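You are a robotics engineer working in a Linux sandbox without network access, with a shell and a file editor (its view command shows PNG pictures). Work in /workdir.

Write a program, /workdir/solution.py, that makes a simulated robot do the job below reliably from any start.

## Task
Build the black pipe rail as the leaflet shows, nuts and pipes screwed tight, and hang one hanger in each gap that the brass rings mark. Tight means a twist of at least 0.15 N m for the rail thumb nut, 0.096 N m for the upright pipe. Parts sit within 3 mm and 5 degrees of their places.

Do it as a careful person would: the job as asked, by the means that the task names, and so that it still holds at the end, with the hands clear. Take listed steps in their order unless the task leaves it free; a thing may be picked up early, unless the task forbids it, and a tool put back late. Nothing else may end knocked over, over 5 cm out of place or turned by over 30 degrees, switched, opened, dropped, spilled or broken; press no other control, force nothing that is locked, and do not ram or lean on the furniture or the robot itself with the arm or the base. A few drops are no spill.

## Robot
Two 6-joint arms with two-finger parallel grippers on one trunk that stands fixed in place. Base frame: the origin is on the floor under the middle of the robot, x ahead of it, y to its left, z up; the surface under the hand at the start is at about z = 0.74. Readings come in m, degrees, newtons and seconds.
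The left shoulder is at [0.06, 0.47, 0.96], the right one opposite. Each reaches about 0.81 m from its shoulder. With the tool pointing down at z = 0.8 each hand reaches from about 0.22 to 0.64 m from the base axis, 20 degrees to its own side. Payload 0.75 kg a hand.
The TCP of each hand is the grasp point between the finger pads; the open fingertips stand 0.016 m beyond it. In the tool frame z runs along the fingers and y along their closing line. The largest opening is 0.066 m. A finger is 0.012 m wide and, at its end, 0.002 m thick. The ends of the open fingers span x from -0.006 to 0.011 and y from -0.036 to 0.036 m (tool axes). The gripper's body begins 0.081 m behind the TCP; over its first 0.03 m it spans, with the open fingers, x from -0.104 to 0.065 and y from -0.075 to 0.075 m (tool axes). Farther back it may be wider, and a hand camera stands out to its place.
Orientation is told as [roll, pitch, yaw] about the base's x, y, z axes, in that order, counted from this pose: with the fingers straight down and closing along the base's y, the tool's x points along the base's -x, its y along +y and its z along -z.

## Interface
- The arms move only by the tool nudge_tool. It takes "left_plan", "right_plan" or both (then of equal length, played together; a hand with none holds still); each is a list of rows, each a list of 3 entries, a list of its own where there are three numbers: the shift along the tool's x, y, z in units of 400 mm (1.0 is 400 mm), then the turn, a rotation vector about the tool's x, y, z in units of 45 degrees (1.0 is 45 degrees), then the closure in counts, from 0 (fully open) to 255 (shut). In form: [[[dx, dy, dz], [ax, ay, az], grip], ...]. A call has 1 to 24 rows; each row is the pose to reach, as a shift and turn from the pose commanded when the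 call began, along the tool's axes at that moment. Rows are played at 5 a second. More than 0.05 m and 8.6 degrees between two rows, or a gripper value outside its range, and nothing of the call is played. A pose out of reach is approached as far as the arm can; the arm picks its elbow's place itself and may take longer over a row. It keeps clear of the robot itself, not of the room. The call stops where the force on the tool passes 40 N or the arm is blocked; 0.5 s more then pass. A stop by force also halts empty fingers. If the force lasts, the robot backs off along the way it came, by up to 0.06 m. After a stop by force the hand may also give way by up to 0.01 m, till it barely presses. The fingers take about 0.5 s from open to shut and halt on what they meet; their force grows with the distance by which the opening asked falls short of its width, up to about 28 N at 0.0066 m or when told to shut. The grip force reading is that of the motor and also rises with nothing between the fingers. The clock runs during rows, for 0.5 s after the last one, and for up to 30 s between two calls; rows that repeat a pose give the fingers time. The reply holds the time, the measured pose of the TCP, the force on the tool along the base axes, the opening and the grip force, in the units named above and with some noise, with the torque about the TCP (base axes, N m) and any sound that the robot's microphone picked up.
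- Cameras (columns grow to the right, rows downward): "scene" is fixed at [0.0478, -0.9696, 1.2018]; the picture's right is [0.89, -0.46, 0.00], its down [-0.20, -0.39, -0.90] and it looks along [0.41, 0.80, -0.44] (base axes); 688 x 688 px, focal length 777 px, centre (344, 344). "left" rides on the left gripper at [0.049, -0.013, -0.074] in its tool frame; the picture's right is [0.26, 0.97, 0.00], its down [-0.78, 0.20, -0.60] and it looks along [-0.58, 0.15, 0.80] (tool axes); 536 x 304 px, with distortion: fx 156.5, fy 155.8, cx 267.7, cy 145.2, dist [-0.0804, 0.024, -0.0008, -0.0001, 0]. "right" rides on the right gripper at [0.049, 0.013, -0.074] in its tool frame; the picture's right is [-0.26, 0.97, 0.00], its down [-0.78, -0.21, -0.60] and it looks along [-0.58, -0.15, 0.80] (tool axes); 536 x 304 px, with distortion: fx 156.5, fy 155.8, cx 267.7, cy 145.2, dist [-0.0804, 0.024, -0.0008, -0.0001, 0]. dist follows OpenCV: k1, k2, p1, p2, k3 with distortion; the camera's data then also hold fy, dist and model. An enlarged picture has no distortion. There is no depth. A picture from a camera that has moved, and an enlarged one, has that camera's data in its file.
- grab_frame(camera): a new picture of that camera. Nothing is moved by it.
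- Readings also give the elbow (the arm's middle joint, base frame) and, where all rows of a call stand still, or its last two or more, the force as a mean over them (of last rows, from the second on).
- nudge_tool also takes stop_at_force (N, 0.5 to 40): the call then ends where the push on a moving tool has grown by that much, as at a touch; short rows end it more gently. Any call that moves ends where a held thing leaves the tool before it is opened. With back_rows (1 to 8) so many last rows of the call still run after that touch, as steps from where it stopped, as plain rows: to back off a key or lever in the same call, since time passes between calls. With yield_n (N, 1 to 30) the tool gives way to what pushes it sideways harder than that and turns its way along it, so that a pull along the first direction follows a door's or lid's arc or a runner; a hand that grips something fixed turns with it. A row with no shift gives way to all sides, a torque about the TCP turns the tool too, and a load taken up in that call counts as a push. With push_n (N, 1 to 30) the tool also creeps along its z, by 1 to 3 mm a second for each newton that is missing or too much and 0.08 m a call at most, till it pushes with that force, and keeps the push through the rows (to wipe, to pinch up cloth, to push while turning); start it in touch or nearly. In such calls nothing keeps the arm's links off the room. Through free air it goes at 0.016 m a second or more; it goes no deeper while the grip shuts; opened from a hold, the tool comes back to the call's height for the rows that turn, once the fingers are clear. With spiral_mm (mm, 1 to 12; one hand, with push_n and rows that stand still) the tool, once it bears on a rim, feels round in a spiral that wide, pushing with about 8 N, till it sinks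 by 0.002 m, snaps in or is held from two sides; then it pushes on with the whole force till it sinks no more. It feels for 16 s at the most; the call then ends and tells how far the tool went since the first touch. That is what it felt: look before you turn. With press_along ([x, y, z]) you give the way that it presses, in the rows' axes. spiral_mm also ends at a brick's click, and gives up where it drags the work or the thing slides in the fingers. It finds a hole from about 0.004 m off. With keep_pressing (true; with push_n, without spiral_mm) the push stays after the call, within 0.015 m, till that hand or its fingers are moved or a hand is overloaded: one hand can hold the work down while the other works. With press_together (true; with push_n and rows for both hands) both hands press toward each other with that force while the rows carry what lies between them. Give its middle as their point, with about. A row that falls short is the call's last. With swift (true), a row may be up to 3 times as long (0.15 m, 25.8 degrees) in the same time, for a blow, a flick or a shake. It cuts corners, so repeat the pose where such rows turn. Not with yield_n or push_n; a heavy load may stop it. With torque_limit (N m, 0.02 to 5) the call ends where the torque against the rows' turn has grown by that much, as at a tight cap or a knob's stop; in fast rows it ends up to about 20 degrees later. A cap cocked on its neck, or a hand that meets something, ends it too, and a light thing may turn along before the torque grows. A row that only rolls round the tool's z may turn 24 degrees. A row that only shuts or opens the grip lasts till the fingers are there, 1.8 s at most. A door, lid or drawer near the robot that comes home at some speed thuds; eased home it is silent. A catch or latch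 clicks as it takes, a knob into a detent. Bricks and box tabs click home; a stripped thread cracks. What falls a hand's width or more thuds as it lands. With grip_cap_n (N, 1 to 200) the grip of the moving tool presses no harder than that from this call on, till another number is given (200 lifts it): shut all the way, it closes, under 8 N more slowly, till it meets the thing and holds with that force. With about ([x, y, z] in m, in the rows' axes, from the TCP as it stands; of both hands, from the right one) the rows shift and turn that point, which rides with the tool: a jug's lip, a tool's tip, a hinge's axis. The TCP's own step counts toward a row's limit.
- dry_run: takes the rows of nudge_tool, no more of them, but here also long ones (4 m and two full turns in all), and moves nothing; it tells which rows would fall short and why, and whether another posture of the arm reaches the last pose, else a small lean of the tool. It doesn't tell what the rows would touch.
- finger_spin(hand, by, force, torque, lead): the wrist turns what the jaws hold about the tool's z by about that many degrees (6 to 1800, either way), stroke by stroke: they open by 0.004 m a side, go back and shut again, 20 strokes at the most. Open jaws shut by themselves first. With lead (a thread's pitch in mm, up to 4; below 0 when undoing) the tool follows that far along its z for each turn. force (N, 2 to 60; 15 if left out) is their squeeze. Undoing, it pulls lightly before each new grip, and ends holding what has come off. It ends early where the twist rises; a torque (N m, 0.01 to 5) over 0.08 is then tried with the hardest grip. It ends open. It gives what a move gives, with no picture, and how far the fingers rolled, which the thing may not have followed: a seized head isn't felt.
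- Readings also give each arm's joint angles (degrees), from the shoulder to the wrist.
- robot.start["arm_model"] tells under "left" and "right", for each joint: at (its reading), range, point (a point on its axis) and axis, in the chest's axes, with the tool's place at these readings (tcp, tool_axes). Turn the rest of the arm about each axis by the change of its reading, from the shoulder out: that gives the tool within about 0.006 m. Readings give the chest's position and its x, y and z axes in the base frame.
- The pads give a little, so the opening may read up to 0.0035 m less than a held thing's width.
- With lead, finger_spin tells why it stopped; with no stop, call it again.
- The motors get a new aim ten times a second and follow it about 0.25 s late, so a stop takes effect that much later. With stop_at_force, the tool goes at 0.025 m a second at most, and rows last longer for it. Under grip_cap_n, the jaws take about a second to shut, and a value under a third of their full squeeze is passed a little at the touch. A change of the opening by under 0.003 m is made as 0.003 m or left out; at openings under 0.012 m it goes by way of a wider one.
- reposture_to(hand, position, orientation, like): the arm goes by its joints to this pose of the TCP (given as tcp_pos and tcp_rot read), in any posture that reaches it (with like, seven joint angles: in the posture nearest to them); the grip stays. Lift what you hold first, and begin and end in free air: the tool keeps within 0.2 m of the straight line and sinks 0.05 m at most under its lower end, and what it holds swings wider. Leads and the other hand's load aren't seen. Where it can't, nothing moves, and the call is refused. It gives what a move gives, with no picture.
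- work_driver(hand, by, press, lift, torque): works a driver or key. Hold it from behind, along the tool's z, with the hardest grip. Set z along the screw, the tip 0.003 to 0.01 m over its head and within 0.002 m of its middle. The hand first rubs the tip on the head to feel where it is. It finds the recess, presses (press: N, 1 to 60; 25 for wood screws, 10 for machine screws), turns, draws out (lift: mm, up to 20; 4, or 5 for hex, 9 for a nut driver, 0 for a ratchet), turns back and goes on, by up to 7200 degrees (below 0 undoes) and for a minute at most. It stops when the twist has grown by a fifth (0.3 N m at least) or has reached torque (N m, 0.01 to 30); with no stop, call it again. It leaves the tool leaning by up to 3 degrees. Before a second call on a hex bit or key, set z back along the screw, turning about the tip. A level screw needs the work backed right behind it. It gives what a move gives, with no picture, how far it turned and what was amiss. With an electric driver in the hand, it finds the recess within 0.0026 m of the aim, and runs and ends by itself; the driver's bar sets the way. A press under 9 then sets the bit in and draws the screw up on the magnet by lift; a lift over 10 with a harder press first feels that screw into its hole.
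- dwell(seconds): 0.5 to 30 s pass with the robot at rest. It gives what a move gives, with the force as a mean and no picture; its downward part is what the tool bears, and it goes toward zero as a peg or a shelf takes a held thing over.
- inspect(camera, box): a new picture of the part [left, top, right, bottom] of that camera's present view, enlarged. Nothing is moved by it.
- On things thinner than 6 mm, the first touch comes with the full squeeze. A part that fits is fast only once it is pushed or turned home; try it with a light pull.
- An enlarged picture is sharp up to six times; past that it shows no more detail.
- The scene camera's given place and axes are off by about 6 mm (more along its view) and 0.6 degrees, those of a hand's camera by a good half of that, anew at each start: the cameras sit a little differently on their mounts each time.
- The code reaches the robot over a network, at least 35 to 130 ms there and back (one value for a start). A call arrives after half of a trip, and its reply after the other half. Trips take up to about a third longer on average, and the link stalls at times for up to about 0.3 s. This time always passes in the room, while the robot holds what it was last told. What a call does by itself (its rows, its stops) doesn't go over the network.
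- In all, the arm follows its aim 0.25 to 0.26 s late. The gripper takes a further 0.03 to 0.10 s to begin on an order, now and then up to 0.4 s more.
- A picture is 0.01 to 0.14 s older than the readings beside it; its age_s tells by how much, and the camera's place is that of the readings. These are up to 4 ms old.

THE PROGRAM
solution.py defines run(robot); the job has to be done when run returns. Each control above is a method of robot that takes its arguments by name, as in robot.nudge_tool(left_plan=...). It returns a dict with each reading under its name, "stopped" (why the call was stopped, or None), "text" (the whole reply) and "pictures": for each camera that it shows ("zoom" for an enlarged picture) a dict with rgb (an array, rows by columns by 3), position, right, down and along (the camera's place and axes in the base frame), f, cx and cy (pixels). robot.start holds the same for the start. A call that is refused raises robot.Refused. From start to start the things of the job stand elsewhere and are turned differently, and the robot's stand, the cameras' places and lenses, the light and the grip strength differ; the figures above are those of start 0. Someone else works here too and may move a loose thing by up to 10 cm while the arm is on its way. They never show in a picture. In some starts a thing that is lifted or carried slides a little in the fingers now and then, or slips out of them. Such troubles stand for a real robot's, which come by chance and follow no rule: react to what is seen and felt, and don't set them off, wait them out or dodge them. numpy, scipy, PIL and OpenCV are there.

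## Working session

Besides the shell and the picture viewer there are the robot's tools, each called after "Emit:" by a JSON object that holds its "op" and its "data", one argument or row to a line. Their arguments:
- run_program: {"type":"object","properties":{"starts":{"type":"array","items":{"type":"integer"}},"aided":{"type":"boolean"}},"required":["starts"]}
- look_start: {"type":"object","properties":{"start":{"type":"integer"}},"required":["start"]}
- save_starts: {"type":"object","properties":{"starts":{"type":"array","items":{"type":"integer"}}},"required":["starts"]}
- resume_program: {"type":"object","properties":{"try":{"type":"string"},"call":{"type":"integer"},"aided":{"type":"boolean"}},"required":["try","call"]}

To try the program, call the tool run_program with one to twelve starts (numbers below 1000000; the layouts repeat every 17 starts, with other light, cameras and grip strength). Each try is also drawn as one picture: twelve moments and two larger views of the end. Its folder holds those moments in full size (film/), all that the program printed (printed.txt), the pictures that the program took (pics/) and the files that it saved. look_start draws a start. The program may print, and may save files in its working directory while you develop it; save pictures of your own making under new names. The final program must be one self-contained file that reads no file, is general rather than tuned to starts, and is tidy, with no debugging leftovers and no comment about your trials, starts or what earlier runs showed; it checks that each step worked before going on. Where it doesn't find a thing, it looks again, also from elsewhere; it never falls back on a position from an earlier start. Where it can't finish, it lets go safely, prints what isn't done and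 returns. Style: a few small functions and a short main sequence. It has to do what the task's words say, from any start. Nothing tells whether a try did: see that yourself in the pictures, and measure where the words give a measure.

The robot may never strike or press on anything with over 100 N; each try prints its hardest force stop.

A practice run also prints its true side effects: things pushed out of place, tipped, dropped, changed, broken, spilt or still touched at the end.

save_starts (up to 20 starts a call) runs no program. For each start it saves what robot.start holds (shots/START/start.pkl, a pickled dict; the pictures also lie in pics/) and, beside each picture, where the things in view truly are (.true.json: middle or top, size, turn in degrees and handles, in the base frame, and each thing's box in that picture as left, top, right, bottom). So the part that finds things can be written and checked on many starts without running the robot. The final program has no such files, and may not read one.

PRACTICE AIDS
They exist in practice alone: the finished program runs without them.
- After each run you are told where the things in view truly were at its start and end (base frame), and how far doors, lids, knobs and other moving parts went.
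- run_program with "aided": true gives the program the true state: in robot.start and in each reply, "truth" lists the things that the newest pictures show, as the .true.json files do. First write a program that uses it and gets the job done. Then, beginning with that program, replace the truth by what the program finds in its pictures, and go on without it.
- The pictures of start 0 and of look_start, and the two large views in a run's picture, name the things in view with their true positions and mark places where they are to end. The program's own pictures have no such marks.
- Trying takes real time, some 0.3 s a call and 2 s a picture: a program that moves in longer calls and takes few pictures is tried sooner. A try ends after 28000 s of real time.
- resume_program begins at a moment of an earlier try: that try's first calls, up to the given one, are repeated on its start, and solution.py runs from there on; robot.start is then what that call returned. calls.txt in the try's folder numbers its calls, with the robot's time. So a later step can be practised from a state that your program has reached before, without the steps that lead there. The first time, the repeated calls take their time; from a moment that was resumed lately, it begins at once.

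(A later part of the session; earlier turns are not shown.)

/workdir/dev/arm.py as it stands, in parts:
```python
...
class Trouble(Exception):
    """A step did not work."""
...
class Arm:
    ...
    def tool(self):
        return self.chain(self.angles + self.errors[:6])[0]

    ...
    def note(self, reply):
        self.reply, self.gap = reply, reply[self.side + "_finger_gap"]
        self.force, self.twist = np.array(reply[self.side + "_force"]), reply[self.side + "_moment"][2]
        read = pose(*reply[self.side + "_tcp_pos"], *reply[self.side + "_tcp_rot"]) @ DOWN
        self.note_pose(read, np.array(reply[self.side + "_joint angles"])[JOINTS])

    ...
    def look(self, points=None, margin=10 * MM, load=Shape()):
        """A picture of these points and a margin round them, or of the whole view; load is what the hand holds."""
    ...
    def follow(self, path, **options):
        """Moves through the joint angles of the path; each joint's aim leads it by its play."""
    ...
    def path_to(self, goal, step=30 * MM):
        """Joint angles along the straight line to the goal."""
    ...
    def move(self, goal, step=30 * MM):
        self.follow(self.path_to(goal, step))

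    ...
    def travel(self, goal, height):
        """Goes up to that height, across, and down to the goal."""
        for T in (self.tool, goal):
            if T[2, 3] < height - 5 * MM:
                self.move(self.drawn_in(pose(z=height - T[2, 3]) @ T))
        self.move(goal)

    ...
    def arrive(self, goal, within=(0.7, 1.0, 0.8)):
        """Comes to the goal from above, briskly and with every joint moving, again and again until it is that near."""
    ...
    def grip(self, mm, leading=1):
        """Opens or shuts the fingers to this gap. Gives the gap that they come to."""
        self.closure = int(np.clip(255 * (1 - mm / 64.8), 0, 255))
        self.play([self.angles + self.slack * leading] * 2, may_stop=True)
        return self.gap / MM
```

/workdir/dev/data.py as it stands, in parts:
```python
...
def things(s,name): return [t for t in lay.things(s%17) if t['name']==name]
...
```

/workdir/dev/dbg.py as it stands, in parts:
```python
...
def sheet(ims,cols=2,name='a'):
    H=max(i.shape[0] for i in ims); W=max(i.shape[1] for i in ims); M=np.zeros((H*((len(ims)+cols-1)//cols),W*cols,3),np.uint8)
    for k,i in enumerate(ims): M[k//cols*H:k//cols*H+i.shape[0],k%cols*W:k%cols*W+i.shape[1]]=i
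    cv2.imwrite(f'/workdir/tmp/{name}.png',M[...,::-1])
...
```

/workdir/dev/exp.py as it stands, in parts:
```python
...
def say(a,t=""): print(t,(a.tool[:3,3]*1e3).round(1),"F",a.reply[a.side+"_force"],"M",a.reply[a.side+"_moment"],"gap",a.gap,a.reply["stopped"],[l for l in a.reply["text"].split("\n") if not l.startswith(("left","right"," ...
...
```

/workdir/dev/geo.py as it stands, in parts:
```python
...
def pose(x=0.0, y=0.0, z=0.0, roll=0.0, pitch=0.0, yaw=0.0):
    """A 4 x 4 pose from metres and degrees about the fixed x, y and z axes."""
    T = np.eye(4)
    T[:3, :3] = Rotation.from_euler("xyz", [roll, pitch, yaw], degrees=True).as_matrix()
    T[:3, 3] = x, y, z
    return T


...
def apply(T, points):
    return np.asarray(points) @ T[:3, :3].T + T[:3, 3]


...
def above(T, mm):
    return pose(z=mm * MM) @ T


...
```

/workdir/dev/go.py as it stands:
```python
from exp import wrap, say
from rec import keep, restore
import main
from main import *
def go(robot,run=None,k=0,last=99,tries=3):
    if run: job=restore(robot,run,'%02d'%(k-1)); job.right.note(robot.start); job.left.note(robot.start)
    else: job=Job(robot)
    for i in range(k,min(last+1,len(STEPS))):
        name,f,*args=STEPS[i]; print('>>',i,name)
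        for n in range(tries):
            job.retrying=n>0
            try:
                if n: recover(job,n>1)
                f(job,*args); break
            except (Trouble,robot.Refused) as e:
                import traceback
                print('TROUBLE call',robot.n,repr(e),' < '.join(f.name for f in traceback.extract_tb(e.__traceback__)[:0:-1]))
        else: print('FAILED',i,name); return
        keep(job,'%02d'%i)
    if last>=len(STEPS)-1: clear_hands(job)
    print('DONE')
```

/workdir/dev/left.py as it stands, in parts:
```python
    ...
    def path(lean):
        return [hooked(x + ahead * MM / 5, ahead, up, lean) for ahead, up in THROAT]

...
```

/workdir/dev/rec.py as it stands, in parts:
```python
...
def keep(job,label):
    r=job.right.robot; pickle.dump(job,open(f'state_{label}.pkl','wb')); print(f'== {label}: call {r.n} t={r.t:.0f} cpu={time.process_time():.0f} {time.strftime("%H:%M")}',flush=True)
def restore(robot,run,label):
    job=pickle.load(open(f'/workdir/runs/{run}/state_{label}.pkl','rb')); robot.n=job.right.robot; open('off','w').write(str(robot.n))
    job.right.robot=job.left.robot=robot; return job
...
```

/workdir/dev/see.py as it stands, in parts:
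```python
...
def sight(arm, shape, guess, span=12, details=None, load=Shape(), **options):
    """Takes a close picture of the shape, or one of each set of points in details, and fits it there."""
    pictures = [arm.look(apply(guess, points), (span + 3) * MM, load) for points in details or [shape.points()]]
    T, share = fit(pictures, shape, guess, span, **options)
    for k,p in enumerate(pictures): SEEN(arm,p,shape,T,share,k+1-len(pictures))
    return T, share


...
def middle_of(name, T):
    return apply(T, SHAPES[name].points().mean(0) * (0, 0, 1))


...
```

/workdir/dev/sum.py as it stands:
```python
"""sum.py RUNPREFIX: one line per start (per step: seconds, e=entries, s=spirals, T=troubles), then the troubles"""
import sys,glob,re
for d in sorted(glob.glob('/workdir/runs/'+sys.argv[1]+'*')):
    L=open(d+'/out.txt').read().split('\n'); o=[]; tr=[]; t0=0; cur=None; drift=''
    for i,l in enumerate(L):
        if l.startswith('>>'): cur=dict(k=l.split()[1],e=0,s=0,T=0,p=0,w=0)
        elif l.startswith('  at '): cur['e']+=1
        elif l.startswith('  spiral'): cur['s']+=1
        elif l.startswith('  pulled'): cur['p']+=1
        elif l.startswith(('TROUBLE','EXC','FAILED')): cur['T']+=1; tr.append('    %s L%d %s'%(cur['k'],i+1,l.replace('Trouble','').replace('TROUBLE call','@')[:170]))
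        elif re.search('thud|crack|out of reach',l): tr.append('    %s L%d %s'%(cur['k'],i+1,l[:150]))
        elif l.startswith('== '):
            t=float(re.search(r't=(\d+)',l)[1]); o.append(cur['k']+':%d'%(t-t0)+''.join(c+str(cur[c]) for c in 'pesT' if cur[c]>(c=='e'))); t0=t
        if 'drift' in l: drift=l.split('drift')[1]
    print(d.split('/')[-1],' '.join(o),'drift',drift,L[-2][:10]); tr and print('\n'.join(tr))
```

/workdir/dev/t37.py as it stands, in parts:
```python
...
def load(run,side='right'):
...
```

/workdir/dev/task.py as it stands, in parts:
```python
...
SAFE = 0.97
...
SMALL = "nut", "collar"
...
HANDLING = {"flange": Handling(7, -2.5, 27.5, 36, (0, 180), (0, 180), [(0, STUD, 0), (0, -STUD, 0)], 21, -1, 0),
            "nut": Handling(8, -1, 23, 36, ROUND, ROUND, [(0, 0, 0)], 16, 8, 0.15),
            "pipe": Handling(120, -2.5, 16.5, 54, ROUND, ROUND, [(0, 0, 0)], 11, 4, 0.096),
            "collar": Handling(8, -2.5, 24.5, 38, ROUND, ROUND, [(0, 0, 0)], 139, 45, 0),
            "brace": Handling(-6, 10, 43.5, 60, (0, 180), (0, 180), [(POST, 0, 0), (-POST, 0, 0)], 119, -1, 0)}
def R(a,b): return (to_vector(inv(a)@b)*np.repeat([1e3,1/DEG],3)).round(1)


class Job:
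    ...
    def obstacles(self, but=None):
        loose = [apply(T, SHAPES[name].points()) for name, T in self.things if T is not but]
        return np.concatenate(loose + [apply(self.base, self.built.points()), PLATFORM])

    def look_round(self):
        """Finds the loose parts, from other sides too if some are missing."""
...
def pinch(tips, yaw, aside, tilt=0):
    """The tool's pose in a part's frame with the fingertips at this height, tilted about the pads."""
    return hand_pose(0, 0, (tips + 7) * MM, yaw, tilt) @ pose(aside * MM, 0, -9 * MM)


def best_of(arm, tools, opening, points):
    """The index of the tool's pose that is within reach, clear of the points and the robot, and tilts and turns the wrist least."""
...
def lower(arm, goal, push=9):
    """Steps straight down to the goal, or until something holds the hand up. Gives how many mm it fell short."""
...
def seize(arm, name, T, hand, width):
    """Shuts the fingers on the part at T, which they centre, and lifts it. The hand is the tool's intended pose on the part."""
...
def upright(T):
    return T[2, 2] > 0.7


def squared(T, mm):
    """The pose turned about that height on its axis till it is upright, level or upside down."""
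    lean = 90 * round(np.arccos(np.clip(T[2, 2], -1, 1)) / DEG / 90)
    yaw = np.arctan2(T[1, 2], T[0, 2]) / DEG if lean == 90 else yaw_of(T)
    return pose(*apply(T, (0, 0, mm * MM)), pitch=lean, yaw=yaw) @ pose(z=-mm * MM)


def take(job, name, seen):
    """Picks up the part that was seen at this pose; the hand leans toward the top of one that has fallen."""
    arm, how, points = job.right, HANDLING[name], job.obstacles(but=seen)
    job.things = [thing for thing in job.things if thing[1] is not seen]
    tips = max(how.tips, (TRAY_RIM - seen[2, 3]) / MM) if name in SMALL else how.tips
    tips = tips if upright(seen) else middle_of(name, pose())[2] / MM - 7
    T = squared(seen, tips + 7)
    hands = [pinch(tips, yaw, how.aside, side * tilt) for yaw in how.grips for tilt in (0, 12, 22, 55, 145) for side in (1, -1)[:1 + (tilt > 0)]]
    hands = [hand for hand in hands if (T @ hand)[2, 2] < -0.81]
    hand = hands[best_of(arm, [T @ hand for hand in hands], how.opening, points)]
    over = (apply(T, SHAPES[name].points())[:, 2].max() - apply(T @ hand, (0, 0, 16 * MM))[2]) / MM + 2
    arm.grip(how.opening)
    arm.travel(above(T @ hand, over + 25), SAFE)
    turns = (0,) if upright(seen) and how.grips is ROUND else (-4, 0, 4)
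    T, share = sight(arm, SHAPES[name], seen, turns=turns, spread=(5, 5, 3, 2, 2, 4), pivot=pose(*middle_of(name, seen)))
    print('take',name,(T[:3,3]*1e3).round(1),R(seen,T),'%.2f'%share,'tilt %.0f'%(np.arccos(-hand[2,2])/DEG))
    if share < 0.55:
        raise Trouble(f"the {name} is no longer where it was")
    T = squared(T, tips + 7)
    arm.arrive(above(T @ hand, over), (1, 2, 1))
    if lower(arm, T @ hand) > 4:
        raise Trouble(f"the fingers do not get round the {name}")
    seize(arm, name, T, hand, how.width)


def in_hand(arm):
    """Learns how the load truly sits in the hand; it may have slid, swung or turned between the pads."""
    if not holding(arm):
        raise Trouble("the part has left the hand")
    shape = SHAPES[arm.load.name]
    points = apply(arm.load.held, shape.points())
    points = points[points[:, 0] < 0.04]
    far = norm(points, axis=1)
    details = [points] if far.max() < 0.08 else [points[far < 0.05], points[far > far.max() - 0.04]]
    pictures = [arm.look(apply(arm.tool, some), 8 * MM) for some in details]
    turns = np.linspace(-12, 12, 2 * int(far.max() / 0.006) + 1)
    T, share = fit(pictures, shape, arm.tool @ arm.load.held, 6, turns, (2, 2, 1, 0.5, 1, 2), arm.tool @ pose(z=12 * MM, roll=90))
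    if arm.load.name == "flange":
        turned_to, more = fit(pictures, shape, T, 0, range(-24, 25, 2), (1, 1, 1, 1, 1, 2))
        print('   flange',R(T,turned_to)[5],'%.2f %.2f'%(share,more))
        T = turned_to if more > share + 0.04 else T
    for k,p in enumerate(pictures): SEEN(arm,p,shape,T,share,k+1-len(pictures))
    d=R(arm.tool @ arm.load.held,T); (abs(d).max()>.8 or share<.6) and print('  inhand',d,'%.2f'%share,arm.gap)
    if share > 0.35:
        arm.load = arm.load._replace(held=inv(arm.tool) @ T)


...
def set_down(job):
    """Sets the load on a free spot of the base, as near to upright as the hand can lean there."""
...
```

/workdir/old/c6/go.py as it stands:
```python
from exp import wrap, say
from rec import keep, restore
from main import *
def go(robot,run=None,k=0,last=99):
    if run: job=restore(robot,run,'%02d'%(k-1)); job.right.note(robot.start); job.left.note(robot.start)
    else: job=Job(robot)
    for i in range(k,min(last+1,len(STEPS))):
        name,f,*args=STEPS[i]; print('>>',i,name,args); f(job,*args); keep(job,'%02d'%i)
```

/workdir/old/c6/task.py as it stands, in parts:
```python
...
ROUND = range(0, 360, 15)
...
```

```bash
cd /workdir; cut -c1-200 runs/046_start152/out.txt
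```

```text
cal 11 [0.25 0.42 0.67] [ 1.5   0.04  0.06 -2.91  0.5   1.35 -2.14 -4.46  0.05 -0.21 -0.14 -0.03] [  6.8 -15.4  -0.2  -0.3]
survey b(354,-609) c(270,-324) c(390,-445) f(315,-444) f(310,-536) n(244,-504) n(239,-421) n(222,-324) n(232,-549) p(474,-545) p(481,-455)
== 00: call 101 t=104 cpu=22 19:56
take nut [ 245.6 -504.3  742.4] [ 0.6  0.4  0.3 -0.8  0.6  0. ] 0.84 tilt 12
  lower 12.0 left -0.9 owed 0.1 dF 1.8 [1.3 0.9 0.4]
  lower 6.6 left 2.2 owed 4.7 dF 9.9 [0.3 2.2 0.2]
take nut [ 240.2 -421.5  742.5] [ 0.6 -0.1  1.4 -0.1  0.7  0. ] 0.78 tilt 12
  lower 13.1 left -0.6 owed -1.3 dF -2.1 [1.4 0.6 0.2]
  lower 6.4 left 2.5 owed 2.7 dF 8.1 [1.9 2.5 0.2]
== 01: call 160 t=173 cpu=25 19:57
take nut [ 378.8 -167.9  761.2] [-0.4 -0.4  0.3 -0.3  0.3  0. ] 0.76 tilt 0
  lower 15.4 left -0.7 owed -1.6 dF -0.7 [0.2 0.7 0.2]
dropped nut
take collar [ 270.  -325.   739.3] [-0.2 -0.5 -1.   0.3 -0.2 -0. ] 0.86 tilt 0
  lower 10.0 left 0.3 owed -0.5 dF 1.3 [0.8 0.3 0.2]
dropped collar
take pipe [ 479.7 -454.6  743.6] [-2.1  1.   0.8  0.3  0.6  0. ] 0.72 tilt 0
  lower 31.3 left -0.4 owed -0.5 dF 0.7 [2.6 0.4 0.6]
  inhand [ 3.2 -2.4  0.7 -1.1 -1.6 -0.1] 0.80 0.016
dropped pipe
survey b(354,-611) c(377,-19) c(389,-446) f(315,-444) f(310,-536) n(223,-324) n(386,-228) n(355,-391 -0.0) n(232,-549) p(474,-545)
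survey b(354,-611) c(377,-19) c(389,-446) f(315,-444) f(310,-536) n(223,-324) n(386,-228) n(355,-391 -0.0) n(232,-549) p(474,-545) p(313,11 0.0)
== 02: call 341 t=376 cpu=78 20:01
```

```bash
cd /workdir; cat > solution.py <<'E'
import sys; sys.path.insert(0,'/workdir/dev')
from go import *
@wrap
def run(robot):
    job=restore(robot,'046_start152','02'); job.right.note(robot.start); a=job.right
    for name in ('nut','pipe'):
        T=[T for n,T in job.things if n==name and not upright(T)][0]
        print(T.round(3))
        take(job,name,T); in_hand(a); print(a.load.held.round(3)); set_down(job); say(a); a.look()
        print(job.things[-1][1].round(3))
    job.look_round(); keep(job,'03')
E
```

```text
(no output)
```

Emit:
{"op": "resume_program", "data": {
  "try": "046_start152",
  "call": 341
}}

```text
start 152: the program ran to its end; ended at 395 s after 15 calls; force stops 0; side effects: pipe tray is still touched; picture: runs/047_start152/film.png
truly, at the start (base frame, m): oak base middle [0.388, -0.199, 0.761], turned 7.0 degrees; pipe flange middle [0.318, -0.445, 0.752], turned -94.0 degrees; brass collar middle [0.274, -0.326, 0.75], turned 136.0 degrees; pipe flange middle [0.312, -0.537, 0.752], turned -94.0 degrees; brass collar middle [0.392, -0.446, 0.754], turned -83.0 degrees; oak brace middle [0.355, -0.612, 0.763], turned -4.0 degrees; top rail middle [0.38, 0.206, 0.765], turned -2.0 degrees; small hanger middle [0.251, 0.092, 0.796], turned -2.0 degrees; small hanger middle [0.285, 0.091, 0.796], turned -2.0 degrees; small hanger middle [0.319, 0.09, 0.796], turned -2.0 degrees; small hanger middle [0.353, 0.089, 0.796], turned -2.0 degrees; small hanger middle [0.387, 0.088, 0.796], turned -2.0 degrees; small hanger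 middle [0.421, 0.087, 0.796], turned -2.0 degrees; rail thumb nut middle [0.243, -0.421, 0.754], turned -94.0 degrees; rail thumb nut middle [0.226, -0.324, 0.75], turned 83.0 degrees; upright pipe middle [0.481, -0.457, 0.819], turned -94.0 degrees
truly, at the end (base frame, m): oak base middle [0.388, -0.199, 0.761], turned 7.0 degrees; pipe flange middle [0.318, -0.445, 0.752], turned -94.0 degrees; brass collar middle [0.384, -0.021, 0.75], turned 73.0 degrees; pipe flange middle [0.312, -0.537, 0.752], turned -94.0 degrees; brass collar middle [0.392, -0.447, 0.754], turned -82.0 degrees; oak brace middle [0.355, -0.612, 0.763], turned -4.0 degrees; top rail middle [0.38, 0.206, 0.765], turned -2.0 degrees; small hanger middle [0.251, 0.092, 0.796], turned -2.0 degrees; small hanger middle [0.285, 0.091, 0.796], turned -2.0 degrees; small hanger middle [0.319, 0.09, 0.796], turned -2.0 degrees; small hanger middle [0.354, 0.107, 0.796], turned -1.0 degrees; small hanger middle [0.389, 0.122, 0.796], turned -2.0 degrees; small hanger middle [0.423, 0.13, 0.796], turned -2.0 degrees; rail thumb nut middle [0.391, -0.23, 0.772], turned -64.0 degrees; rail thumb nut middle [0.226, -0.324, 0.75], turned 83.0 degrees; upright pipe middle [0.394, 0.007, 0.753], turned -93.0 degrees
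EXC take:131 < run:9 Trouble('the fingers do not get round the nut')
```

```bash
cd /workdir; cut -c1-200 runs/047*/out.txt; cut -c1-60 runs/047*/fits.txt | head -8
```

```text
[[-0.01 -0.76  0.65  0.36]
 [-0.01  0.65  0.76 -0.39]
 [-1.    0.   -0.02  0.75]
 [ 0.    0.    0.    1.  ]]
take nut [ 353.9 -392.   751.1] [ 2.9  0.7 -1.6 -0.2  1.  -0. ] 0.69 tilt 55
  lower 19.1 left 7.6 owed 5.7 dF 12.1 [0.6 7.6 0.5]
EXC take:131 < run:9 Trouble('the fingers do not get round the nut')
348 136 [ 353.9 -392.   751.1] 0.69
```

```bash
cd /workdir/dev; ls ../runs/047_start152/film | tail -3; python - <<'E'
import cv2,glob
from dbg import sheet
a=cv2.imread('/workdir/runs/047_start152/fits/348.jpg')[...,::-1]
f=sorted(glob.glob('/workdir/runs/047_start152/film/*'))[-1]; b=cv2.imread(f)[...,::-1]
sheet([a,cv2.resize(b,(600,600*b.shape[0]//b.shape[1]))],2)
E
```

```text
09_272s.png
10_319s.png
11_395s.png
```

View /workdir/tmp/a.png

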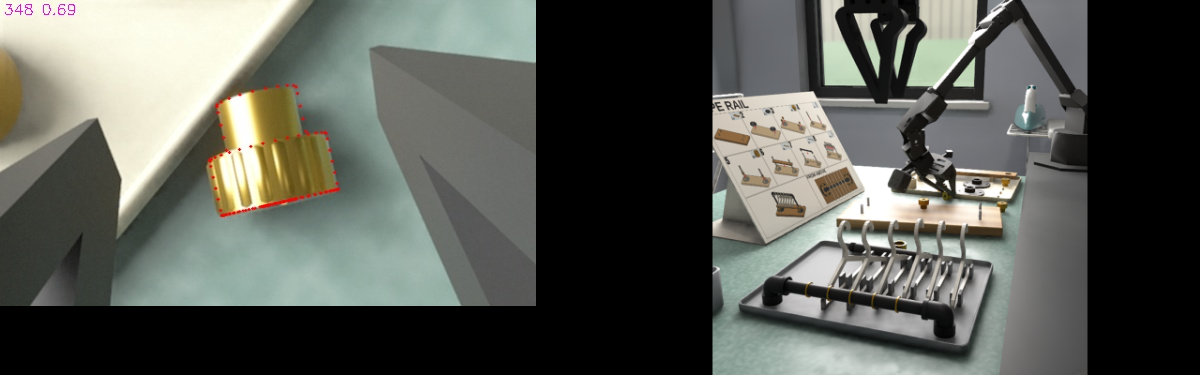

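```bash
cd /workdir/dev; python - <<'E'
def sub(f,a,b):
    s=open(f).read(); assert s.count(a)==1,(f,a,s.count(a)); open(f,'w').write(s.replace(a,b))
sub('task.py','''    if lower(arm, T @ hand) > 4:
        raise Trouble(f"the fingers do not get round the {name}")
''','''    if lower(arm, T @ hand) > 3:
        arm.grip(how.width + 4, leading=0)
        if lower(arm, T @ hand, 6) > (9 if name in SMALL else 5):
            raise Trouble(f"the fingers do not get round the {name}")
''')
E
```

```text
(no output)
```

Emit:
{"op": "resume_program", "data": {
  "try": "046_start152",
  "call": 341
}}

```text
start 152: the program ran to its end; ended at 420 s after 38 calls; force stops 0; side effects: none; picture: runs/048_start152/film.png
truly, at the start (base frame, m): oak base middle [0.388, -0.199, 0.761], turned 7.0 degrees; pipe flange middle [0.318, -0.445, 0.752], turned -94.0 degrees; brass collar middle [0.274, -0.326, 0.75], turned 136.0 degrees; pipe flange middle [0.312, -0.537, 0.752], turned -94.0 degrees; brass collar middle [0.392, -0.446, 0.754], turned -83.0 degrees; oak brace middle [0.355, -0.612, 0.763], turned -4.0 degrees; top rail middle [0.38, 0.206, 0.765], turned -2.0 degrees; small hanger middle [0.251, 0.092, 0.796], turned -2.0 degrees; small hanger middle [0.285, 0.091, 0.796], turned -2.0 degrees; small hanger middle [0.319, 0.09, 0.796], turned -2.0 degrees; small hanger middle [0.353, 0.089, 0.796], turned -2.0 degrees; small hanger middle [0.387, 0.088, 0.796], turned -2.0 degrees; small hanger middle [0.421, 0.087, 0.796], turned -2.0 degrees; rail thumb nut middle [0.243, -0.421, 0.754], turned -94.0 degrees; rail thumb nut middle [0.226, -0.324, 0.75], turned 83.0 degrees; upright pipe middle [0.481, -0.457, 0.819], turned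 -94.0 degrees
truly, at the end (base frame, m): oak base middle [0.388, -0.199, 0.761], turned 7.0 degrees; pipe flange middle [0.318, -0.445, 0.752], turned -94.0 degrees; brass collar middle [0.384, -0.021, 0.75], turned 73.0 degrees; pipe flange middle [0.312, -0.537, 0.752], turned -94.0 degrees; brass collar middle [0.392, -0.447, 0.754], turned -82.0 degrees; oak brace middle [0.355, -0.612, 0.763], turned -4.0 degrees; top rail middle [0.38, 0.206, 0.765], turned -2.0 degrees; small hanger middle [0.251, 0.092, 0.796], turned -2.0 degrees; small hanger middle [0.285, 0.091, 0.796], turned -2.0 degrees; small hanger middle [0.319, 0.09, 0.796], turned -2.0 degrees; small hanger middle [0.354, 0.107, 0.796], turned -1.0 degrees; small hanger middle [0.389, 0.122, 0.796], turned -2.0 degrees; small hanger middle [0.423, 0.13, 0.796], turned -2.0 degrees; rail thumb nut middle [0.391, -0.23, 0.772], turned -64.0 degrees; rail thumb nut middle [0.226, -0.324, 0.75], turned 83.0 degrees; upright pipe middle [0.394, 0.007, 0.753], turned -93.0 degrees
EXC reaching:83 < clears_body:148 < best_of:58 < take:119 < run:9 Trouble('the right hand does not reach [0.4  0.01 0.8 ]')
```

```bash
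cd /workdir; cut -c1-200 runs/048*/out.txt; cut -c1-60 runs/048*/fits.txt | head -8
```

```text
[[-0.01 -0.76  0.65  0.36]
 [-0.01  0.65  0.76 -0.39]
 [-1.    0.   -0.02  0.75]
 [ 0.    0.    0.    1.  ]]
take nut [ 354.1 -392.1  751.2] [ 2.7  0.5 -1.6 -0.   0.8 -0. ] 0.70 tilt 55
  lower 19.3 left 7.2 owed 5.0 dF 11.1 [1.4 7.2 0.6]
  lower 5.7 left 3.7 owed 4.8 dF 9.6 [2.9 3.7 0.5]
  inhand [ 1.5  0.1 -0.5 -0.1  2.9  0. ] 0.63 0.0224
[[-0.53  0.   -0.85  0.01]
 [ 0.    1.    0.    0.  ]
 [ 0.85  0.   -0.53  0.02]
 [ 0.    0.    0.    1.  ]]
  lower 6.6 left 1.0 owed 6.8 dF 5.0 [1.4 1.  0.6]
 [ 416.5 -161.6  826. ] F [-0.1, 0.6, -5.1] M [0.09, -0.04, 0.07] gap 0.0363 None 
[[ 0.93  0.25  0.27  0.43]
 [-0.24  0.97 -0.06 -0.16]
 [-0.27 -0.01  0.96  0.76]
 [ 0.    0.    0.    1.  ]]
[[ 0.    0.04  1.    0.31]
 [-0.    1.   -0.04  0.01]
 [-1.   -0.    0.    0.75]
 [ 0.    0.    0.    1.  ]]
EXC reaching:83 < clears_body:148 < best_of:58 < take:119 < run:9 Trouble('the right hand does not reach [0.4  0.01 0.8 ]')
348 136 [ 354.1 -392.1  751.2] 0.70
363 136 [ 352.6 -394.1  786.2] 0.63
```

```bash
cd /workdir/dev; python - <<'E'
def sub(f,a,b):
    s=open(f).read(); assert s.count(a)==1,(f,a,s.count(a)); open(f,'w').write(s.replace(a,b))
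s=open('task.py').read()
a=s.index('def take'); b=s.index('def in_hand')
s=s[:a]+'''def grips(name, T):
    """The ways to take the part at T, each as its pose, the fingertips' height on it and the tool's pose in its frame.

    The hand leans toward the top of a part that has fallen; either end of a pipe or a collar may be that."""
    how, poses, tilts = HANDLING[name], [T], (0, 12, -12, 22, -22)
    tips = max(how.tips, (TRAY_RIM - T[2, 3]) / MM) if name in SMALL else how.tips
    if not upright(T):
        poses += [T @ pose(z=SHAPES[name].points()[:, 2].max(), roll=180)] * (name != "nut")
        tips, tilts = middle_of(name, pose())[2] / MM - 7, (55, -55, 145, -145)
    ways = [(T, tips, pinch(tips, yaw, how.aside, tilt)) for T in poses for yaw in how.grips for tilt in tilts]
    return [(T, tips, hand) for T, tips, hand in ways if (squared(T, 0) @ hand)[2, 2] < -0.81]


def take(job, name, seen):
    """Picks up the part that was seen at this pose."""
    arm, how, points, ways = job.right, HANDLING[name], job.obstacles(but=seen), grips(name, seen)
    job.things = [thing for thing in job.things if thing[1] is not seen]
    seen, tips, hand = ways[best_of(arm, [squared(T, tips + 7) @ hand for T, tips, hand in ways], how.opening, points)]
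    goal = squared(seen, tips + 7) @ hand
    over = (apply(seen, SHAPES[name].points())[:, 2].max() - apply(goal, (0, 0, 16 * MM))[2]) / MM + 2
    arm.grip(how.opening)
    arm.travel(above(goal, over + 25), SAFE)
    turns = (0,) if upright(seen) and how.grips is ROUND else (-4, 0, 4)
    T, share = sight(arm, SHAPES[name], seen, turns=turns, spread=(5, 5, 3, 2, 2, 4), pivot=pose(*middle_of(name, seen)))
    print('take',name,(T[:3,3]*1e3).round(1),R(seen,T),'%.2f'%share,'tilt %.0f'%(np.arccos(-hand[2,2])/DEG))
    if share < 0.55:
        raise Trouble(f"the {name} is no longer where it was")
    T = squared(T, tips + 7)
    arm.arrive(above(T @ hand, over), (1, 2, 1))
    if lower(arm, T @ hand) > 3:
        arm.grip(how.width + 4, leading=0)
        if lower(arm, T @ hand, 6) > (9 if name in SMALL else 5):
            raise Trouble(f"the fingers do not get round the {name}")
    seize(arm, name, T, hand, how.width)


'''+s[b:]
open('task.py','w').write(s)
open('go.py','a').write('''

def inject(counts):
    """dev: lets loads fall in mid-carry"""
    import task
    real=task.carry; counts=Counter(counts); import os; rng=np.random.default_rng(int(os.getcwd().split('start')[-1]))
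    def carry(job,goal):
        a=job.right; name=a.load.name
        if counts[name]>0 and a.load.held[2,2]<-.9 and job.anchor is not None and norm((goal-a.tool)[:2,3])>.1:
            counts[name]-=1; move=a.move; share=rng.uniform(.2,.8)
            def broken(g,step=30*MM):
                if norm((g-a.tool)[:2,3])<.08: return move(g,step)
                path=a.path_to(g,step); a.move=move; k=int(len(path)*share); a.follow(path[:k+1]); a.closure=60; a.follow(path[k+1:k+3]); print('INJECTED',name,(a.tool[:3,3]*1e3).round()); raise Trouble('dropped')
            a.move=broken
        try: return real(job,goal)
        finally: a.__dict__.pop('move',None)
    task.carry=carry
''')
E
cat > ../solution.py <<'E'
import sys; sys.path.insert(0,'/workdir/dev')
from go import *
@wrap
def run(robot):
    inject(dict(nut=2,pipe=1,collar=1,flange=1,brace=1))
    go(robot,last=12,tries=6)
E
python -c "import go"
```

```text
(no output)
```

Emit:
{"op": "run_program", "data": {
  "starts": [164,165,167,171]
}}

```text
start 164: the program ran to its end; ended at 2377 s after 2289 calls; force stops 0; side effects: none; picture: runs/049_start164/film.png
truly, at the start (base frame, m): oak base middle [0.391, -0.106, 0.761], turned -84.0 degrees; pipe flange middle [0.327, -0.355, 0.752], turned -92.0 degrees; brass collar middle [0.267, -0.281, 0.75], turned 89.0 degrees; pipe flange middle [0.323, -0.447, 0.752], turned -92.0 degrees; brass collar middle [0.42, -0.423, 0.754], turned -82.0 degrees; oak brace middle [0.368, -0.521, 0.763], turned -2.0 degrees; top rail middle [0.365, 0.314, 0.765], turned 3.0 degrees; small hanger middle [0.246, 0.19, 0.796], turned 3.0 degrees; small hanger middle [0.279, 0.192, 0.796], turned 3.0 degrees; small hanger middle [0.313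, 0.194, 0.796], turned 3.0 degrees; small hanger middle [0.347, 0.195, 0.796], turned 3.0 degrees; small hanger middle [0.381, 0.197, 0.796], turned 3.0 degrees; small hanger middle [0.415, 0.199, 0.796], turned 3.0 degrees; rail thumb nut middle [0.251, -0.333, 0.754], turned -92.0 degrees; rail thumb nut middle [0.249, -0.376, 0.754], turned -92.0 degrees; upright pipe middle [0.49, -0.362, 0.819], turned -92.0 degrees
truly, at the end (base frame, m): oak base middle [0.387, -0.191, 0.761], turned -1.0 degrees; pipe flange middle [0.511, -0.194, 0.77], turned 179.0 degrees; brass collar middle [0.387, -0.166, 0.772], turned 74.0 degrees; pipe flange middle [0.261, -0.19, 0.77], turned 179.0 degrees; brass collar middle [0.42, -0.423, 0.754], turned -82.0 degrees; oak brace middle [0.368, -0.521, 0.763], turned -2.0 degrees; top rail middle [0.365, 0.314, 0.765], turned 3.0 degrees; small hanger middle [0.246, 0.19, 0.796], turned 3.0 degrees; small hanger middle [0.279, 0.192, 0.796], turned 3.0 degrees; small hanger middle [0.313, 0.194, 0.796], turned 3.0 degrees; small hanger middle [0.347, 0.195, 0.796], turned 3.0 degrees; small hanger middle [0.381, 0.197, 0.796], turned 3.0 degrees; small hanger middle [0.415, 0.199, 0.796], turned 3.0 degrees; rail thumb nut middle [0.356, -0.282, 0.751], turned -105.0 degrees; rail thumb nut middle [0.511, -0.221, 0.777], turned 165.0 degrees; upright pipe middle [0.49, -0.362, 0.819], turned -92.0 degrees
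FAILED 7 a thumb nut

start 165: the program ran to its end; ended at 1477 s after 1757 calls; force stops 0; side effects: none; picture: runs/049_start165/film.png
truly, at the start (base frame, m): oak base middle [0.419, -0.165, 0.761], turned -175.0 degrees; pipe flange middle [0.372, -0.4, 0.752], turned -90.0 degrees; brass collar middle [0.495, -0.496, 0.754], turned 138.0 degrees; pipe flange middle [0.372, -0.492, 0.752], turned -90.0 degrees; brass collar middle [0.468, -0.449, 0.754], turned -67.0 degrees; oak brace middle [0.42, -0.564, 0.763], turned 0.0 degrees; top rail middle [0.42, 0.263, 0.765], turned 0.0 degrees; small hanger middle [0.295, 0.145, 0.796], turned 0.0 degrees; small hanger middle [0.329, 0.145, 0.796], turned 0.0 degrees; small hanger middle [0.363, 0.145, 0.796], turned 0.0 degrees; small hanger middle [0.397, 0.145, 0.796], turned 0.0 degrees; small hanger middle [0.431, 0.145, 0.796], turned 0.0 degrees; small hanger middle [0.465, 0.145, 0.796], turned 0.0 degrees; rail thumb nut middle [0.295, -0.381, 0.754], turned -90.0 degrees; rail thumb nut middle [0.276, -0.293, 0.75], turned 172.0 degrees; upright pipe middle [0.535, -0.4, 0.819], turned -90.0 degrees
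truly, at the end (base frame, m): oak base middle [0.392, -0.199, 0.761], turned 179.0 degrees; pipe flange middle [0.464, -0.291, 0.763], turned -140.0 degrees; brass collar middle [0.495, -0.496, 0.754], turned 138.0 degrees; pipe flange middle [0.516, -0.202, 0.77], turned -1.0 degrees; brass collar middle [0.468, -0.449, 0.754], turned -67.0 degrees; oak brace middle [0.42, -0.564, 0.763], turned 0.0 degrees; top rail middle [0.42, 0.263, 0.765], turned 0.0 degrees; small hanger middle [0.295, 0.145, 0.796], turned 0.0 degrees; small hanger middle [0.329, 0.145, 0.796], turned 0.0 degrees; small hanger middle [0.363, 0.145, 0.796], turned 0.0 degrees; small hanger middle [0.397, 0.145, 0.796], turned 0.0 degrees; small hanger middle [0.431, 0.145, 0.796], turned 0.0 degrees; small hanger middle [0.465, 0.145, 0.796], turned 0.0 degrees; rail thumb nut middle [0.295, -0.381, 0.754], turned -90.0 degrees; rail thumb nut middle [0.276, -0.293, 0.75], turned 172.0 degrees; upright pipe middle [0.535, -0.4, 0.819], turned -90.0 degrees
FAILED 3 a flange

start 167: the program ran to its end; ended at 3171 s after 3022 calls; force stops 0; side effects: rail pipe0 is still touched; picture: runs/049_start167/film.png
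truly, at the start (base frame, m): oak base middle [0.478, -0.091, 0.761], turned -84.0 degrees; pipe flange middle [0.381, -0.345, 0.752], turned -88.0 degrees; brass collar middle [0.489, -0.351, 0.754], turned -5.0 degrees; pipe flange middle [0.384, -0.437, 0.752], turned -88.0 degrees; brass collar middle [0.457, -0.42, 0.754], turned 114.0 degrees; oak brace middle [0.435, -0.507, 0.763], turned 2.0 degrees; top rail middle [0.435, 0.319, 0.765], turned 0.0 degrees; small hanger middle [0.311, 0.2, 0.796], turned 0.0 degrees; small hanger middle [0.345, 0.2, 0.796], turned 0.0 degrees; small hanger middle [0.379, 0.2, 0.796], turned 0.0 degrees; small hanger middle [0.413, 0.201, 0.796], turned 0.0 degrees; small hanger middle [0.447, 0.201, 0.796], turned 0.0 degrees; small hanger middle [0.481, 0.201, 0.796], turned 0.0 degrees; rail thumb nut middle [0.304, -0.328, 0.754], turned -88.0 degrees; rail thumb nut middle [0.271, -0.218, 0.75], turned -76.0 degrees; upright pipe middle [0.544, -0.339, 0.819], turned -88.0 degrees
truly, at the end (base frame, m): oak base middle [0.388, -0.2, 0.761], turned 4.0 degrees; pipe flange middle [0.513, -0.193, 0.77], turned -176.0 degrees; brass collar middle [0.516, -0.22, 0.798], turned -14.0 degrees; pipe flange middle [0.264, -0.208, 0.77], turned -177.0 degrees; brass collar middle [0.457, -0.421, 0.754], turned 114.0 degrees; oak brace middle [0.435, -0.507, 0.763], turned 2.0 degrees; top rail middle [0.435, 0.319, 0.765], turned 0.0 degrees; small hanger middle [0.311, 0.2, 0.796], turned 0.0 degrees; small hanger middle [0.345, 0.2, 0.796], turned 0.0 degrees; small hanger middle [0.379, 0.2, 0.796], turned 0.0 degrees; small hanger middle [0.413, 0.201, 0.796], turned 0.0 degrees; small hanger middle [0.447, 0.201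, 0.796], turned 0.0 degrees; small hanger middle [0.481, 0.201, 0.796], turned 0.0 degrees; rail thumb nut middle [0.515, -0.221, 0.777], turned -33.0 degrees; rail thumb nut middle [0.511, -0.165, 0.777], turned -1.0 degrees; upright pipe middle [0.512, -0.193, 0.842], turned -76.0 degrees
FAILED 10 a collar

start 171: the program ran to its end; ended at 2428 s after 2557 calls; force stops 0; side effects: rail pipe0 is still touched; picture: runs/049_start171/film.png
truly, at the start (base frame, m): oak base middle [0.478, -0.13, 0.761], turned 8.0 degrees; pipe flange middle [0.422, -0.4, 0.752], turned -90.0 degrees; brass collar middle [0.556, -0.27, 0.75], turned -99.0 degrees; pipe flange middle [0.422, -0.492, 0.752], turned -90.0 degrees; brass collar middle [0.506, -0.505, 0.754], turned 147.0 degrees; oak brace middle [0.47, -0.564, 0.763], turned 0.0 degrees; top rail middle [0.472, 0.26, 0.765], turned 2.0 degrees; small hanger middle [0.351, 0.139, 0.796], turned 2.0 degrees; small hanger middle [0.385, 0.14, 0.796], turned 2.0 degrees; small hanger middle [0.419, 0.141, 0.796], turned 2.0 degrees; small hanger middle [0.453, 0.142, 0.796], turned 2.0 degrees; small hanger middle [0.487, 0.143, 0.796], turned 2.0 degrees; small hanger middle [0.521, 0.144, 0.796], turned 2.0 degrees; rail thumb nut middle [0.345, -0.381, 0.754], turned -90.0 degrees; rail thumb nut middle [0.325, -0.461, 0.754], turned 134.0 degrees; upright pipe middle [0.585, -0.4, 0.819], turned -90.0 degrees
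truly, at the end (base frame, m): oak base middle [0.391, -0.199, 0.76], turned -1.0 degrees; pipe flange middle [0.516, -0.201, 0.77], turned 179.0 degrees; brass collar middle [0.397, -0.166, 0.771], turned -122.0 degrees; pipe flange middle [0.267, -0.196, 0.768], turned -1.0 degrees; brass collar middle [0.521, -0.53, 0.754], turned 143.0 degrees; oak brace middle [0.48, -0.586, 0.763], turned -4.0 degrees; top rail middle [0.472, 0.26, 0.765], turned 2.0 degrees; small hanger middle [0.351, 0.139, 0.796], turned 2.0 degrees; small hanger middle [0.385, 0.14, 0.796], turned 2.0 degrees; small hanger middle [0.419, 0.141, 0.796], turned 2.0 degrees; small hanger middle [0.453, 0.142, 0.796], turned 2.0 degrees; small hanger middle [0.487, 0.143, 0.796], turned 2.0 degrees; small hanger middle [0.521, 0.144, 0.796], turned 2.0 degrees; rail thumb nut middle [0.516, -0.173, 0.777], turned 10.0 degrees; rail thumb nut middle [0.593, -0.406, 0.756], turned 7.0 degrees; upright pipe middle [0.608, -0.431, 0.819], turned -94.0 degrees
FAILED 6 a thumb nut
```

```bash
cd /workdir; python dev/sum.py 049 | grep -v "'dropped'" | cut -c1-190
```

```text
049_start164 0:104 1:197p6 2:144T1 3:49 4:382T1 5:584T2 6:250s1 drift  [-0.9 -0.8  0.2] FAILED 7 a
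    5 L93 @ 958 ('the nut is no longer where it was') take < fetch < put < fit_part
    7 L139 @ 1468 ('the right hand does not reach [ 0.64 -0.13  0.8 ]') reaching < clears_body < best_of < take < fetch < put < fit_part
    7 L144 @ 1652 ('the nut is no longer where it was') take < fetch < put < fit_part
    7 L148 @ 1829 ('the right hand does not reach [ 0.64 -0.13  0.8 ]') reaching < clears_body < best_of < take < fetch < put < fit_part
    7 L153 @ 2013 ('the nut is no longer where it was') take < fetch < put < fit_part
    7 L158 @ 2195 ('the nut is no longer where it was') take < fetch < put < fit_part
    7 L162 @ 2289 ('the nut is no longer where it was') take < fetch < put < fit_part
    7 L163 FAILED 7 a thumb nut
049_start165 0:110 1:32p1 2:278T1 drift  [ 0.   0.3 -0. ] FAILED 3 a
    3 L32 @ 444 ('no standing flange is to be seen') fetch < put < fit_part
    3 L37 @ 705 ('no standing flange is to be seen') fetch < put < fit_part
    3 L42 @ 968 ('no standing flange is to be seen') fetch < put < fit_part
    3 L47 @ 1227 ('no standing flange is to be seen') fetch < put < fit_part
    3 L52 @ 1488 ('no standing flange is to be seen') fetch < put < fit_part
    3 L57 @ 1757 ('no standing flange is to be seen') fetch < put < fit_part
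    3 L58 FAILED 3 a flange
049_start167 0:111 1:175p6 2:137T1 3:47 4:326T1 5:338T1 6:213 7:226 8:424T3 9:151 drift  [ 1.8  1.8 -0. ] FAILED 10 
    8 L151 @ 1199 ('the pipe is no longer where it was') take < fetch < put < fit_part
    8 L155 @ 1280 ('the pipe is no longer where it was') take < fetch < put < fit_part
    10 L196   ! 1705 heard: thud
    10 L204 @ 1965 ('the collar does not sit on its place') fit_part
    10 L210 @ 2219 ('the collar does not sit on its place') fit_part
    10 L217 @ 2487 ('the collar does not sit on its place') fit_part
    10 L223 @ 2753 ('the collar is no longer where it was') take < fit_part
    10 L229 @ 3022 ('the collar is no longer where it was') take < fit_part
    10 L230 FAILED 10 a collar
049_start171 0:116 1:191p3T1 2:154T1 3:48 4:351T1 5:452T1 drift  [ 0.1 -1.5 -1. ] FAILED 6 a
    1 L12 @ 164 ('the nut is no longer where it was') take < slide < slide_to_right_hand
    6 L115 @ 1207 ('the nut is no longer where it was') take < fetch < put < fit_part
    6 L121 @ 1483 ('the nut is no longer where it was') take < fetch < put < fit_part
    6 L127 @ 1745 ('the nut is no longer where it was') take < fetch < put < fit_part
    6 L133 @ 2013 ('the nut is no longer where it was') take < fetch < put < fit_part
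    6 L139 @ 2284 ('the nut is no longer where it was') take < fetch < put < fit_part
    6 L145 @ 2557 ('the nut is no longer where it was') take < fetch < put < fit_part
    6 L146 FAILED 6 a thumb nut
```

```bash
cd /workdir/runs; for s in 164 171; do echo == $s; grep -n "INJECTED\|^take\|^survey\|TROUBLE\|heard" 049_start$s/out.txt | sed 's/ < .*//; s/TROUBLE call/@/; s/Trouble//; s/b([^)]*) //; s/ f([^)]*)//g' | cut -c1-150 | head -48; done
```

```text
== 164
3:survey c(268,-282) c(419,-425) n(264,-218) n(248,-377) n(250,-334) n(224,-463) p(491,-366) p(487,-455)
15:take nut [ 265.3 -217.8  740.9] [ 0.8  0.8 -0.1 -0.6 -0.4  0. ] 0.87 tilt 0
18:take collar [ 268.6 -281.7  741.1] [ 0.2  0.4 -1.2  0.2 -0.2  0. ] 0.92 tilt 0
27:take flange [ 327.6 -356.8  745.4] [ 0.3 -0.6 -0.2 -0.   0.1  0.1] 0.74 tilt 0
29:INJECTED flange [ 426. -270.  853.]
30:@ 271 ('dropped') broken
31:survey c(389,-167) c(419,-425) n(388,-224) n(248,-376) n(224,-463) n(250,-334) n(607,-127 -0.0) p(492,-366) p(487,-455)
33:take flange [ 391.9 -299.2  757.6] [-0.1 -0.6  6.8  3.5 -4.  -2.3] 0.77 tilt 0
47:take flange [ 322.8 -448.3  745.5] [ 0.4 -0.6 -0.1  0.   0.2  0. ] 0.76 tilt 0
60:take nut [ 388.9 -222.7  762.7] [ 0.1  1.9  1.4  0.2  0.3 -0. ] 0.78 tilt 0
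62:INJECTED nut [ 451. -154.  831.]
63:@ 479 ('dropped') broken
64:survey c(389,-167) c(419,-426) n(425,-183) n(248,-377) n(223,-463) n(250,-334) p(491,-366) p(487,-455)
66:take nut [ 426.1 -181.9  762.9] [ 0.3  1.2  1.5  0.2 -0.1  0. ] 0.83 tilt 0
85:take nut [ 251.7 -333.5  744.7] [ 1.2  0.8  1.3 -0.5  0.4 -0. ] 0.76 tilt 12
87:INJECTED nut [ 398. -234.  860.]
88:@ 770 ('dropped') broken
89:survey c(388,-168) c(420,-426) c(346,-282 0.0) c(369,-283 -0.1) n(224,-463) n(248,-377) p(491,-366) p(486,-455)
90:survey c(388,-168) c(420,-426) c(346,-282 0.0) c(369,-283 -0.1) n(224,-463) n(248,-377) n(637,-115 -0.2) n(362,-297) p(491,-366) p(486,-455)
92:take nut [ 360.1 -290.1  740. ] [-2.5  6.8  1.  -0.3  0.7 -0.3] 0.23 tilt 0
93:@ 958 ('the nut is no longer where it was') take
94:survey c(387,-168) c(420,-426) c(347,-282 0.0) c(607,-129 -0.0) n(224,-463) n(248,-377) p(491,-366) p(487,-455)
95:survey b(409,-149) c(387,-168) c(420,-426) c(347,-282 0.0) c(607,-129 -0.0) n(224,-463) n(248,-377) n(637,-114 -0.2) p(491,-366) p(487,-455)
97:take nut [ 249.1 -376.5  744.5] [ 0.7  0.9  0.7 -0.3 -0.1 -0. ] 0.79 tilt 0
117:take nut [ 225.5 -462.5  744.4] [ 1.4  1.4  0.5  0.2  0.6 -0. ] 0.70 tilt 12
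139:@ 1468 ('the right hand does not reach [ 0.64 -0.13  0.8 ]') reaching
140:survey c(388,-168) c(420,-425) c(366,-283 0.0) p(492,-366) p(486,-455)
141:survey b(409,-149) c(388,-168) c(420,-425) c(366,-283 0.0) n(637,-114 -0.2) n(362,-296) p(492,-366) p(486,-455)
143:take nut [ 360.7 -289.7  738.5] [-2.1  6.7  1.2  0.2  0.7 -0.2] 0.21 tilt 0
144:@ 1652 ('the nut is no longer where it was') take
145:survey c(389,-168) c(419,-426) c(365,-283 0.0) p(491,-366) p(487,-455)
146:survey b(410,-149) c(389,-168) c(419,-426) c(365,-283 0.0) n(637,-114 -0.2) p(491,-366) p(487,-455)
148:@ 1829 ('the right hand does not reach [ 0.64 -0.13  0.8 ]') reaching
149:survey c(389,-168) c(420,-425) c(369,-283 -0.1) c(607,-129 -0.0) p(492,-366) p(486,-455)
150:survey b(409,-149) c(389,-168) c(420,-425) c(369,-283 -0.1) c(607,-129 -0.0) c(350,-282 -0.1) n(361,-296) p(492,-366) p(486,-455)
152:take nut [ 359.8 -290.2  741. ] [-1.5  6.7  1.6 -0.1  0.9 -0.3] 0.27 tilt 0
153:@ 2013 ('the nut is no longer where it was') take
154:survey c(388,-168) c(420,-426) c(347,-282 0.0) p(491,-366) p(487,-455)
155:survey b(410,-149) c(388,-168) c(420,-426) c(347,-282 0.0) n(637,-114 -0.2) n(361,-297) p(491,-366) p(487,-455)
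157:take nut [ 359.4 -289.5  740.3] [-3.1  7.7  0.2  0.3  0.5 -0.1] 0.31 tilt 0
158:@ 2195 ('the nut is no longer where it was') take
159:survey c(389,-168) c(420,-426) n(361,-284 -0.1) p(491,-366) p(487,-456)
161:take nut [ 360.  -292.2  756.3] [ 2.1  1.7 -7.6 -4.4 -0.  -0.6] 0.15 tilt 55
162:@ 2289 ('the nut is no longer where it was') take
== 171
3:survey c(560,-266) c(511,-502) n(333,-271) n(330,-460) n(349,-379) n(350,-509) p(591,-399) p(594,-487)
11:take nut [ 323.1 -267.4  739.6] [-10.7   4.2   0.1   0.    0.   -0. ] 0.06 tilt 0
12:@ 164 ('the nut is no longer where it was') take
13:survey c(560,-266) c(512,-502) n(409,-293 -0.0) n(330,-460) n(349,-379) n(350,-510) p(591,-399) p(594,-487)
15:take collar [ 560.  -267.1  740.2] [-0.7 -0.2  1.4 -0.3 -0.   0. ] 0.86 tilt 0
22:take flange [ 427.  -398.   744.3] [-0.   0.4  0.3  0.2 -0.3  0.1] 0.74 tilt 0
24:INJECTED flange [ 482. -294.  851.]
25:@ 310 ('dropped') broken
26:survey c(398,-164) c(511,-502) n(409,-293 -0.0) n(330,-460) n(349,-379) n(350,-509) p(591,-400) p(594,-487)
28:take flange [ 460.6 -354.8  753.1] [ 0.   0.1 -0.2  0.1 -0.1 -0.4] 0.70 tilt 0
44:take flange [ 427.4 -489.9  744.3] [-0.1 -0.1  0.2  0.2  0.2  0.1] 0.80 tilt 0
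59:take nut [ 350.1 -379.5  743.6] [ 0.2 -0.3  0.2 -0.6  0.5  0. ] 0.79 tilt 0
61:INJECTED nut [ 456. -170.  830.]
62:@ 517 ('dropped') broken
63:survey c(398,-164) c(511,-502) n(409,-293 -0.0) n(330,-460) n(435,-213) n(350,-510) p(591,-399) p(593,-487)
66:take nut [ 435.5 -214.2  760.5] [-0.4 -0.7  1.8 -0.   0.3 -0. ] 0.85 tilt 0
87:take nut [ 330.6 -460.   743.9] [ 0.5  0.7  1.3 -0.2  0.5  0. ] 0.71 tilt 0
89:INJECTED nut [ 440. -253.  835.]
90:@ 785 ('dropped') broken
91:survey c(399,-165) c(391,-286 -0.1) c(515,-505) n(354,-515) n(572,-363 0.0) p(592,-399) p(596,-488)
92:survey c(399,-165) c(391,-286 -0.1) c(515,-505) n(354,-515) n(572,-363 0.0) p(592,-399) p(596,-488)
93:survey c(399,-165) c(391,-286 -0.1) c(515,-505) n(354,-515) n(572,-363 0.0) p(592,-399) p(596,-488) p(258,24 -0.0)
95:take nut [ 354.7 -514.4  743.7] [ 0.4  1.   0.5  0.3  0.4 -0. ] 0.76 tilt 0
114:take nut [ 572.3 -362.6  754.9] [-0.5  0.1 -1.1 -0.4  1.   0. ] 0.46 tilt 55
115:@ 1207 ('the nut is no longer where it was') take
116:survey c(400,-165) c(387,-287 0.0) c(517,-508) n(576,-368 0.0) p(596,-405) p(594,-492)
117:survey c(400,-165) c(387,-287 0.0) c(517,-508) n(576,-368 0.0) p(596,-405) p(594,-492)
118:survey c(400,-165) c(387,-287 0.0) c(517,-508) n(576,-368 0.0) p(596,-405) p(594,-492) p(258,24 -0.0)
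120:take nut [ 577.  -367.7  754.8] [ 0.1  0.2 -0.7 -0.1  1.  -0. ] 0.44 tilt 55
121:@ 1483 ('the nut is no longer where it was') take
122:survey c(400,-165) c(391,-286 -0.1) c(519,-513) n(581,-374 0.0) p(600,-411) p(600,-499)
123:survey c(400,-165) c(391,-286 -0.1) c(519,-513) n(581,-374 0.0) p(600,-411) p(600,-499) p(262,-468 -0.0)
124:survey c(400,-165) c(391,-286 -0.1) c(519,-513) n(581,-374 0.0) p(600,-411) p(600,-499) p(262,-468 -0.0) p(258,24 -0.0)
126:take nut [ 581.6 -373.1  754.6] [-0.4  0.4 -1.3 -0.1  1.1  0. ] 0.48 tilt 55
127:@ 1745 ('the nut is no longer where it was') take
128:survey c(400,-165) c(387,-287 0.0) c(521,-517) n(586,-379 0.0) p(605,-417) p(604,-505)
129:survey c(400,-165) c(387,-287 0.0) c(521,-517) n(586,-379 0.0) p(605,-417) p(604,-505) p(260,25 -0.0)
130:survey c(400,-165) c(387,-287 0.0) c(521,-517) n(586,-379 0.0) p(605,-417) p(604,-505) p(260,25 -0.0)
132:take nut [ 586.1 -378.6  754.9] [-0.4  0.1 -1.3  0.2  1.  -0. ] 0.46 tilt 55
133:@ 2013 ('the nut is no longer where it was') take
134:survey c(400,-165) c(388,-286 0.0) c(524,-522) n(591,-386 0.0) p(610,-424) p(603,-511)
135:survey c(400,-165) c(388,-286 0.0) c(524,-522) n(591,-386 0.0) p(610,-424) p(603,-511)
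136:survey c(400,-165) c(388,-286 0.0) c(524,-522) n(591,-386 0.0) p(610,-424) p(603,-511) p(258,24 -0.0)
138:take nut [ 591.3 -385.   754.5] [-0.9  0.1 -1.5  0.3  1.3 -0. ] 0.49 tilt 55
139:@ 2284 ('the nut is no longer where it was') take
140:survey c(399,-165) c(388,-286 0.0) c(526,-528) n(597,-393 0.0) p(615,-432) p(609,-519)
141:survey c(399,-165) c(388,-286 0.0) c(526,-528) n(597,-393 0.0) p(615,-432) p(609,-519)
142:survey c(399,-165) c(388,-286 0.0) c(526,-528) n(597,-393 0.0) p(615,-432) p(609,-519) p(258,24 -0.0)
```

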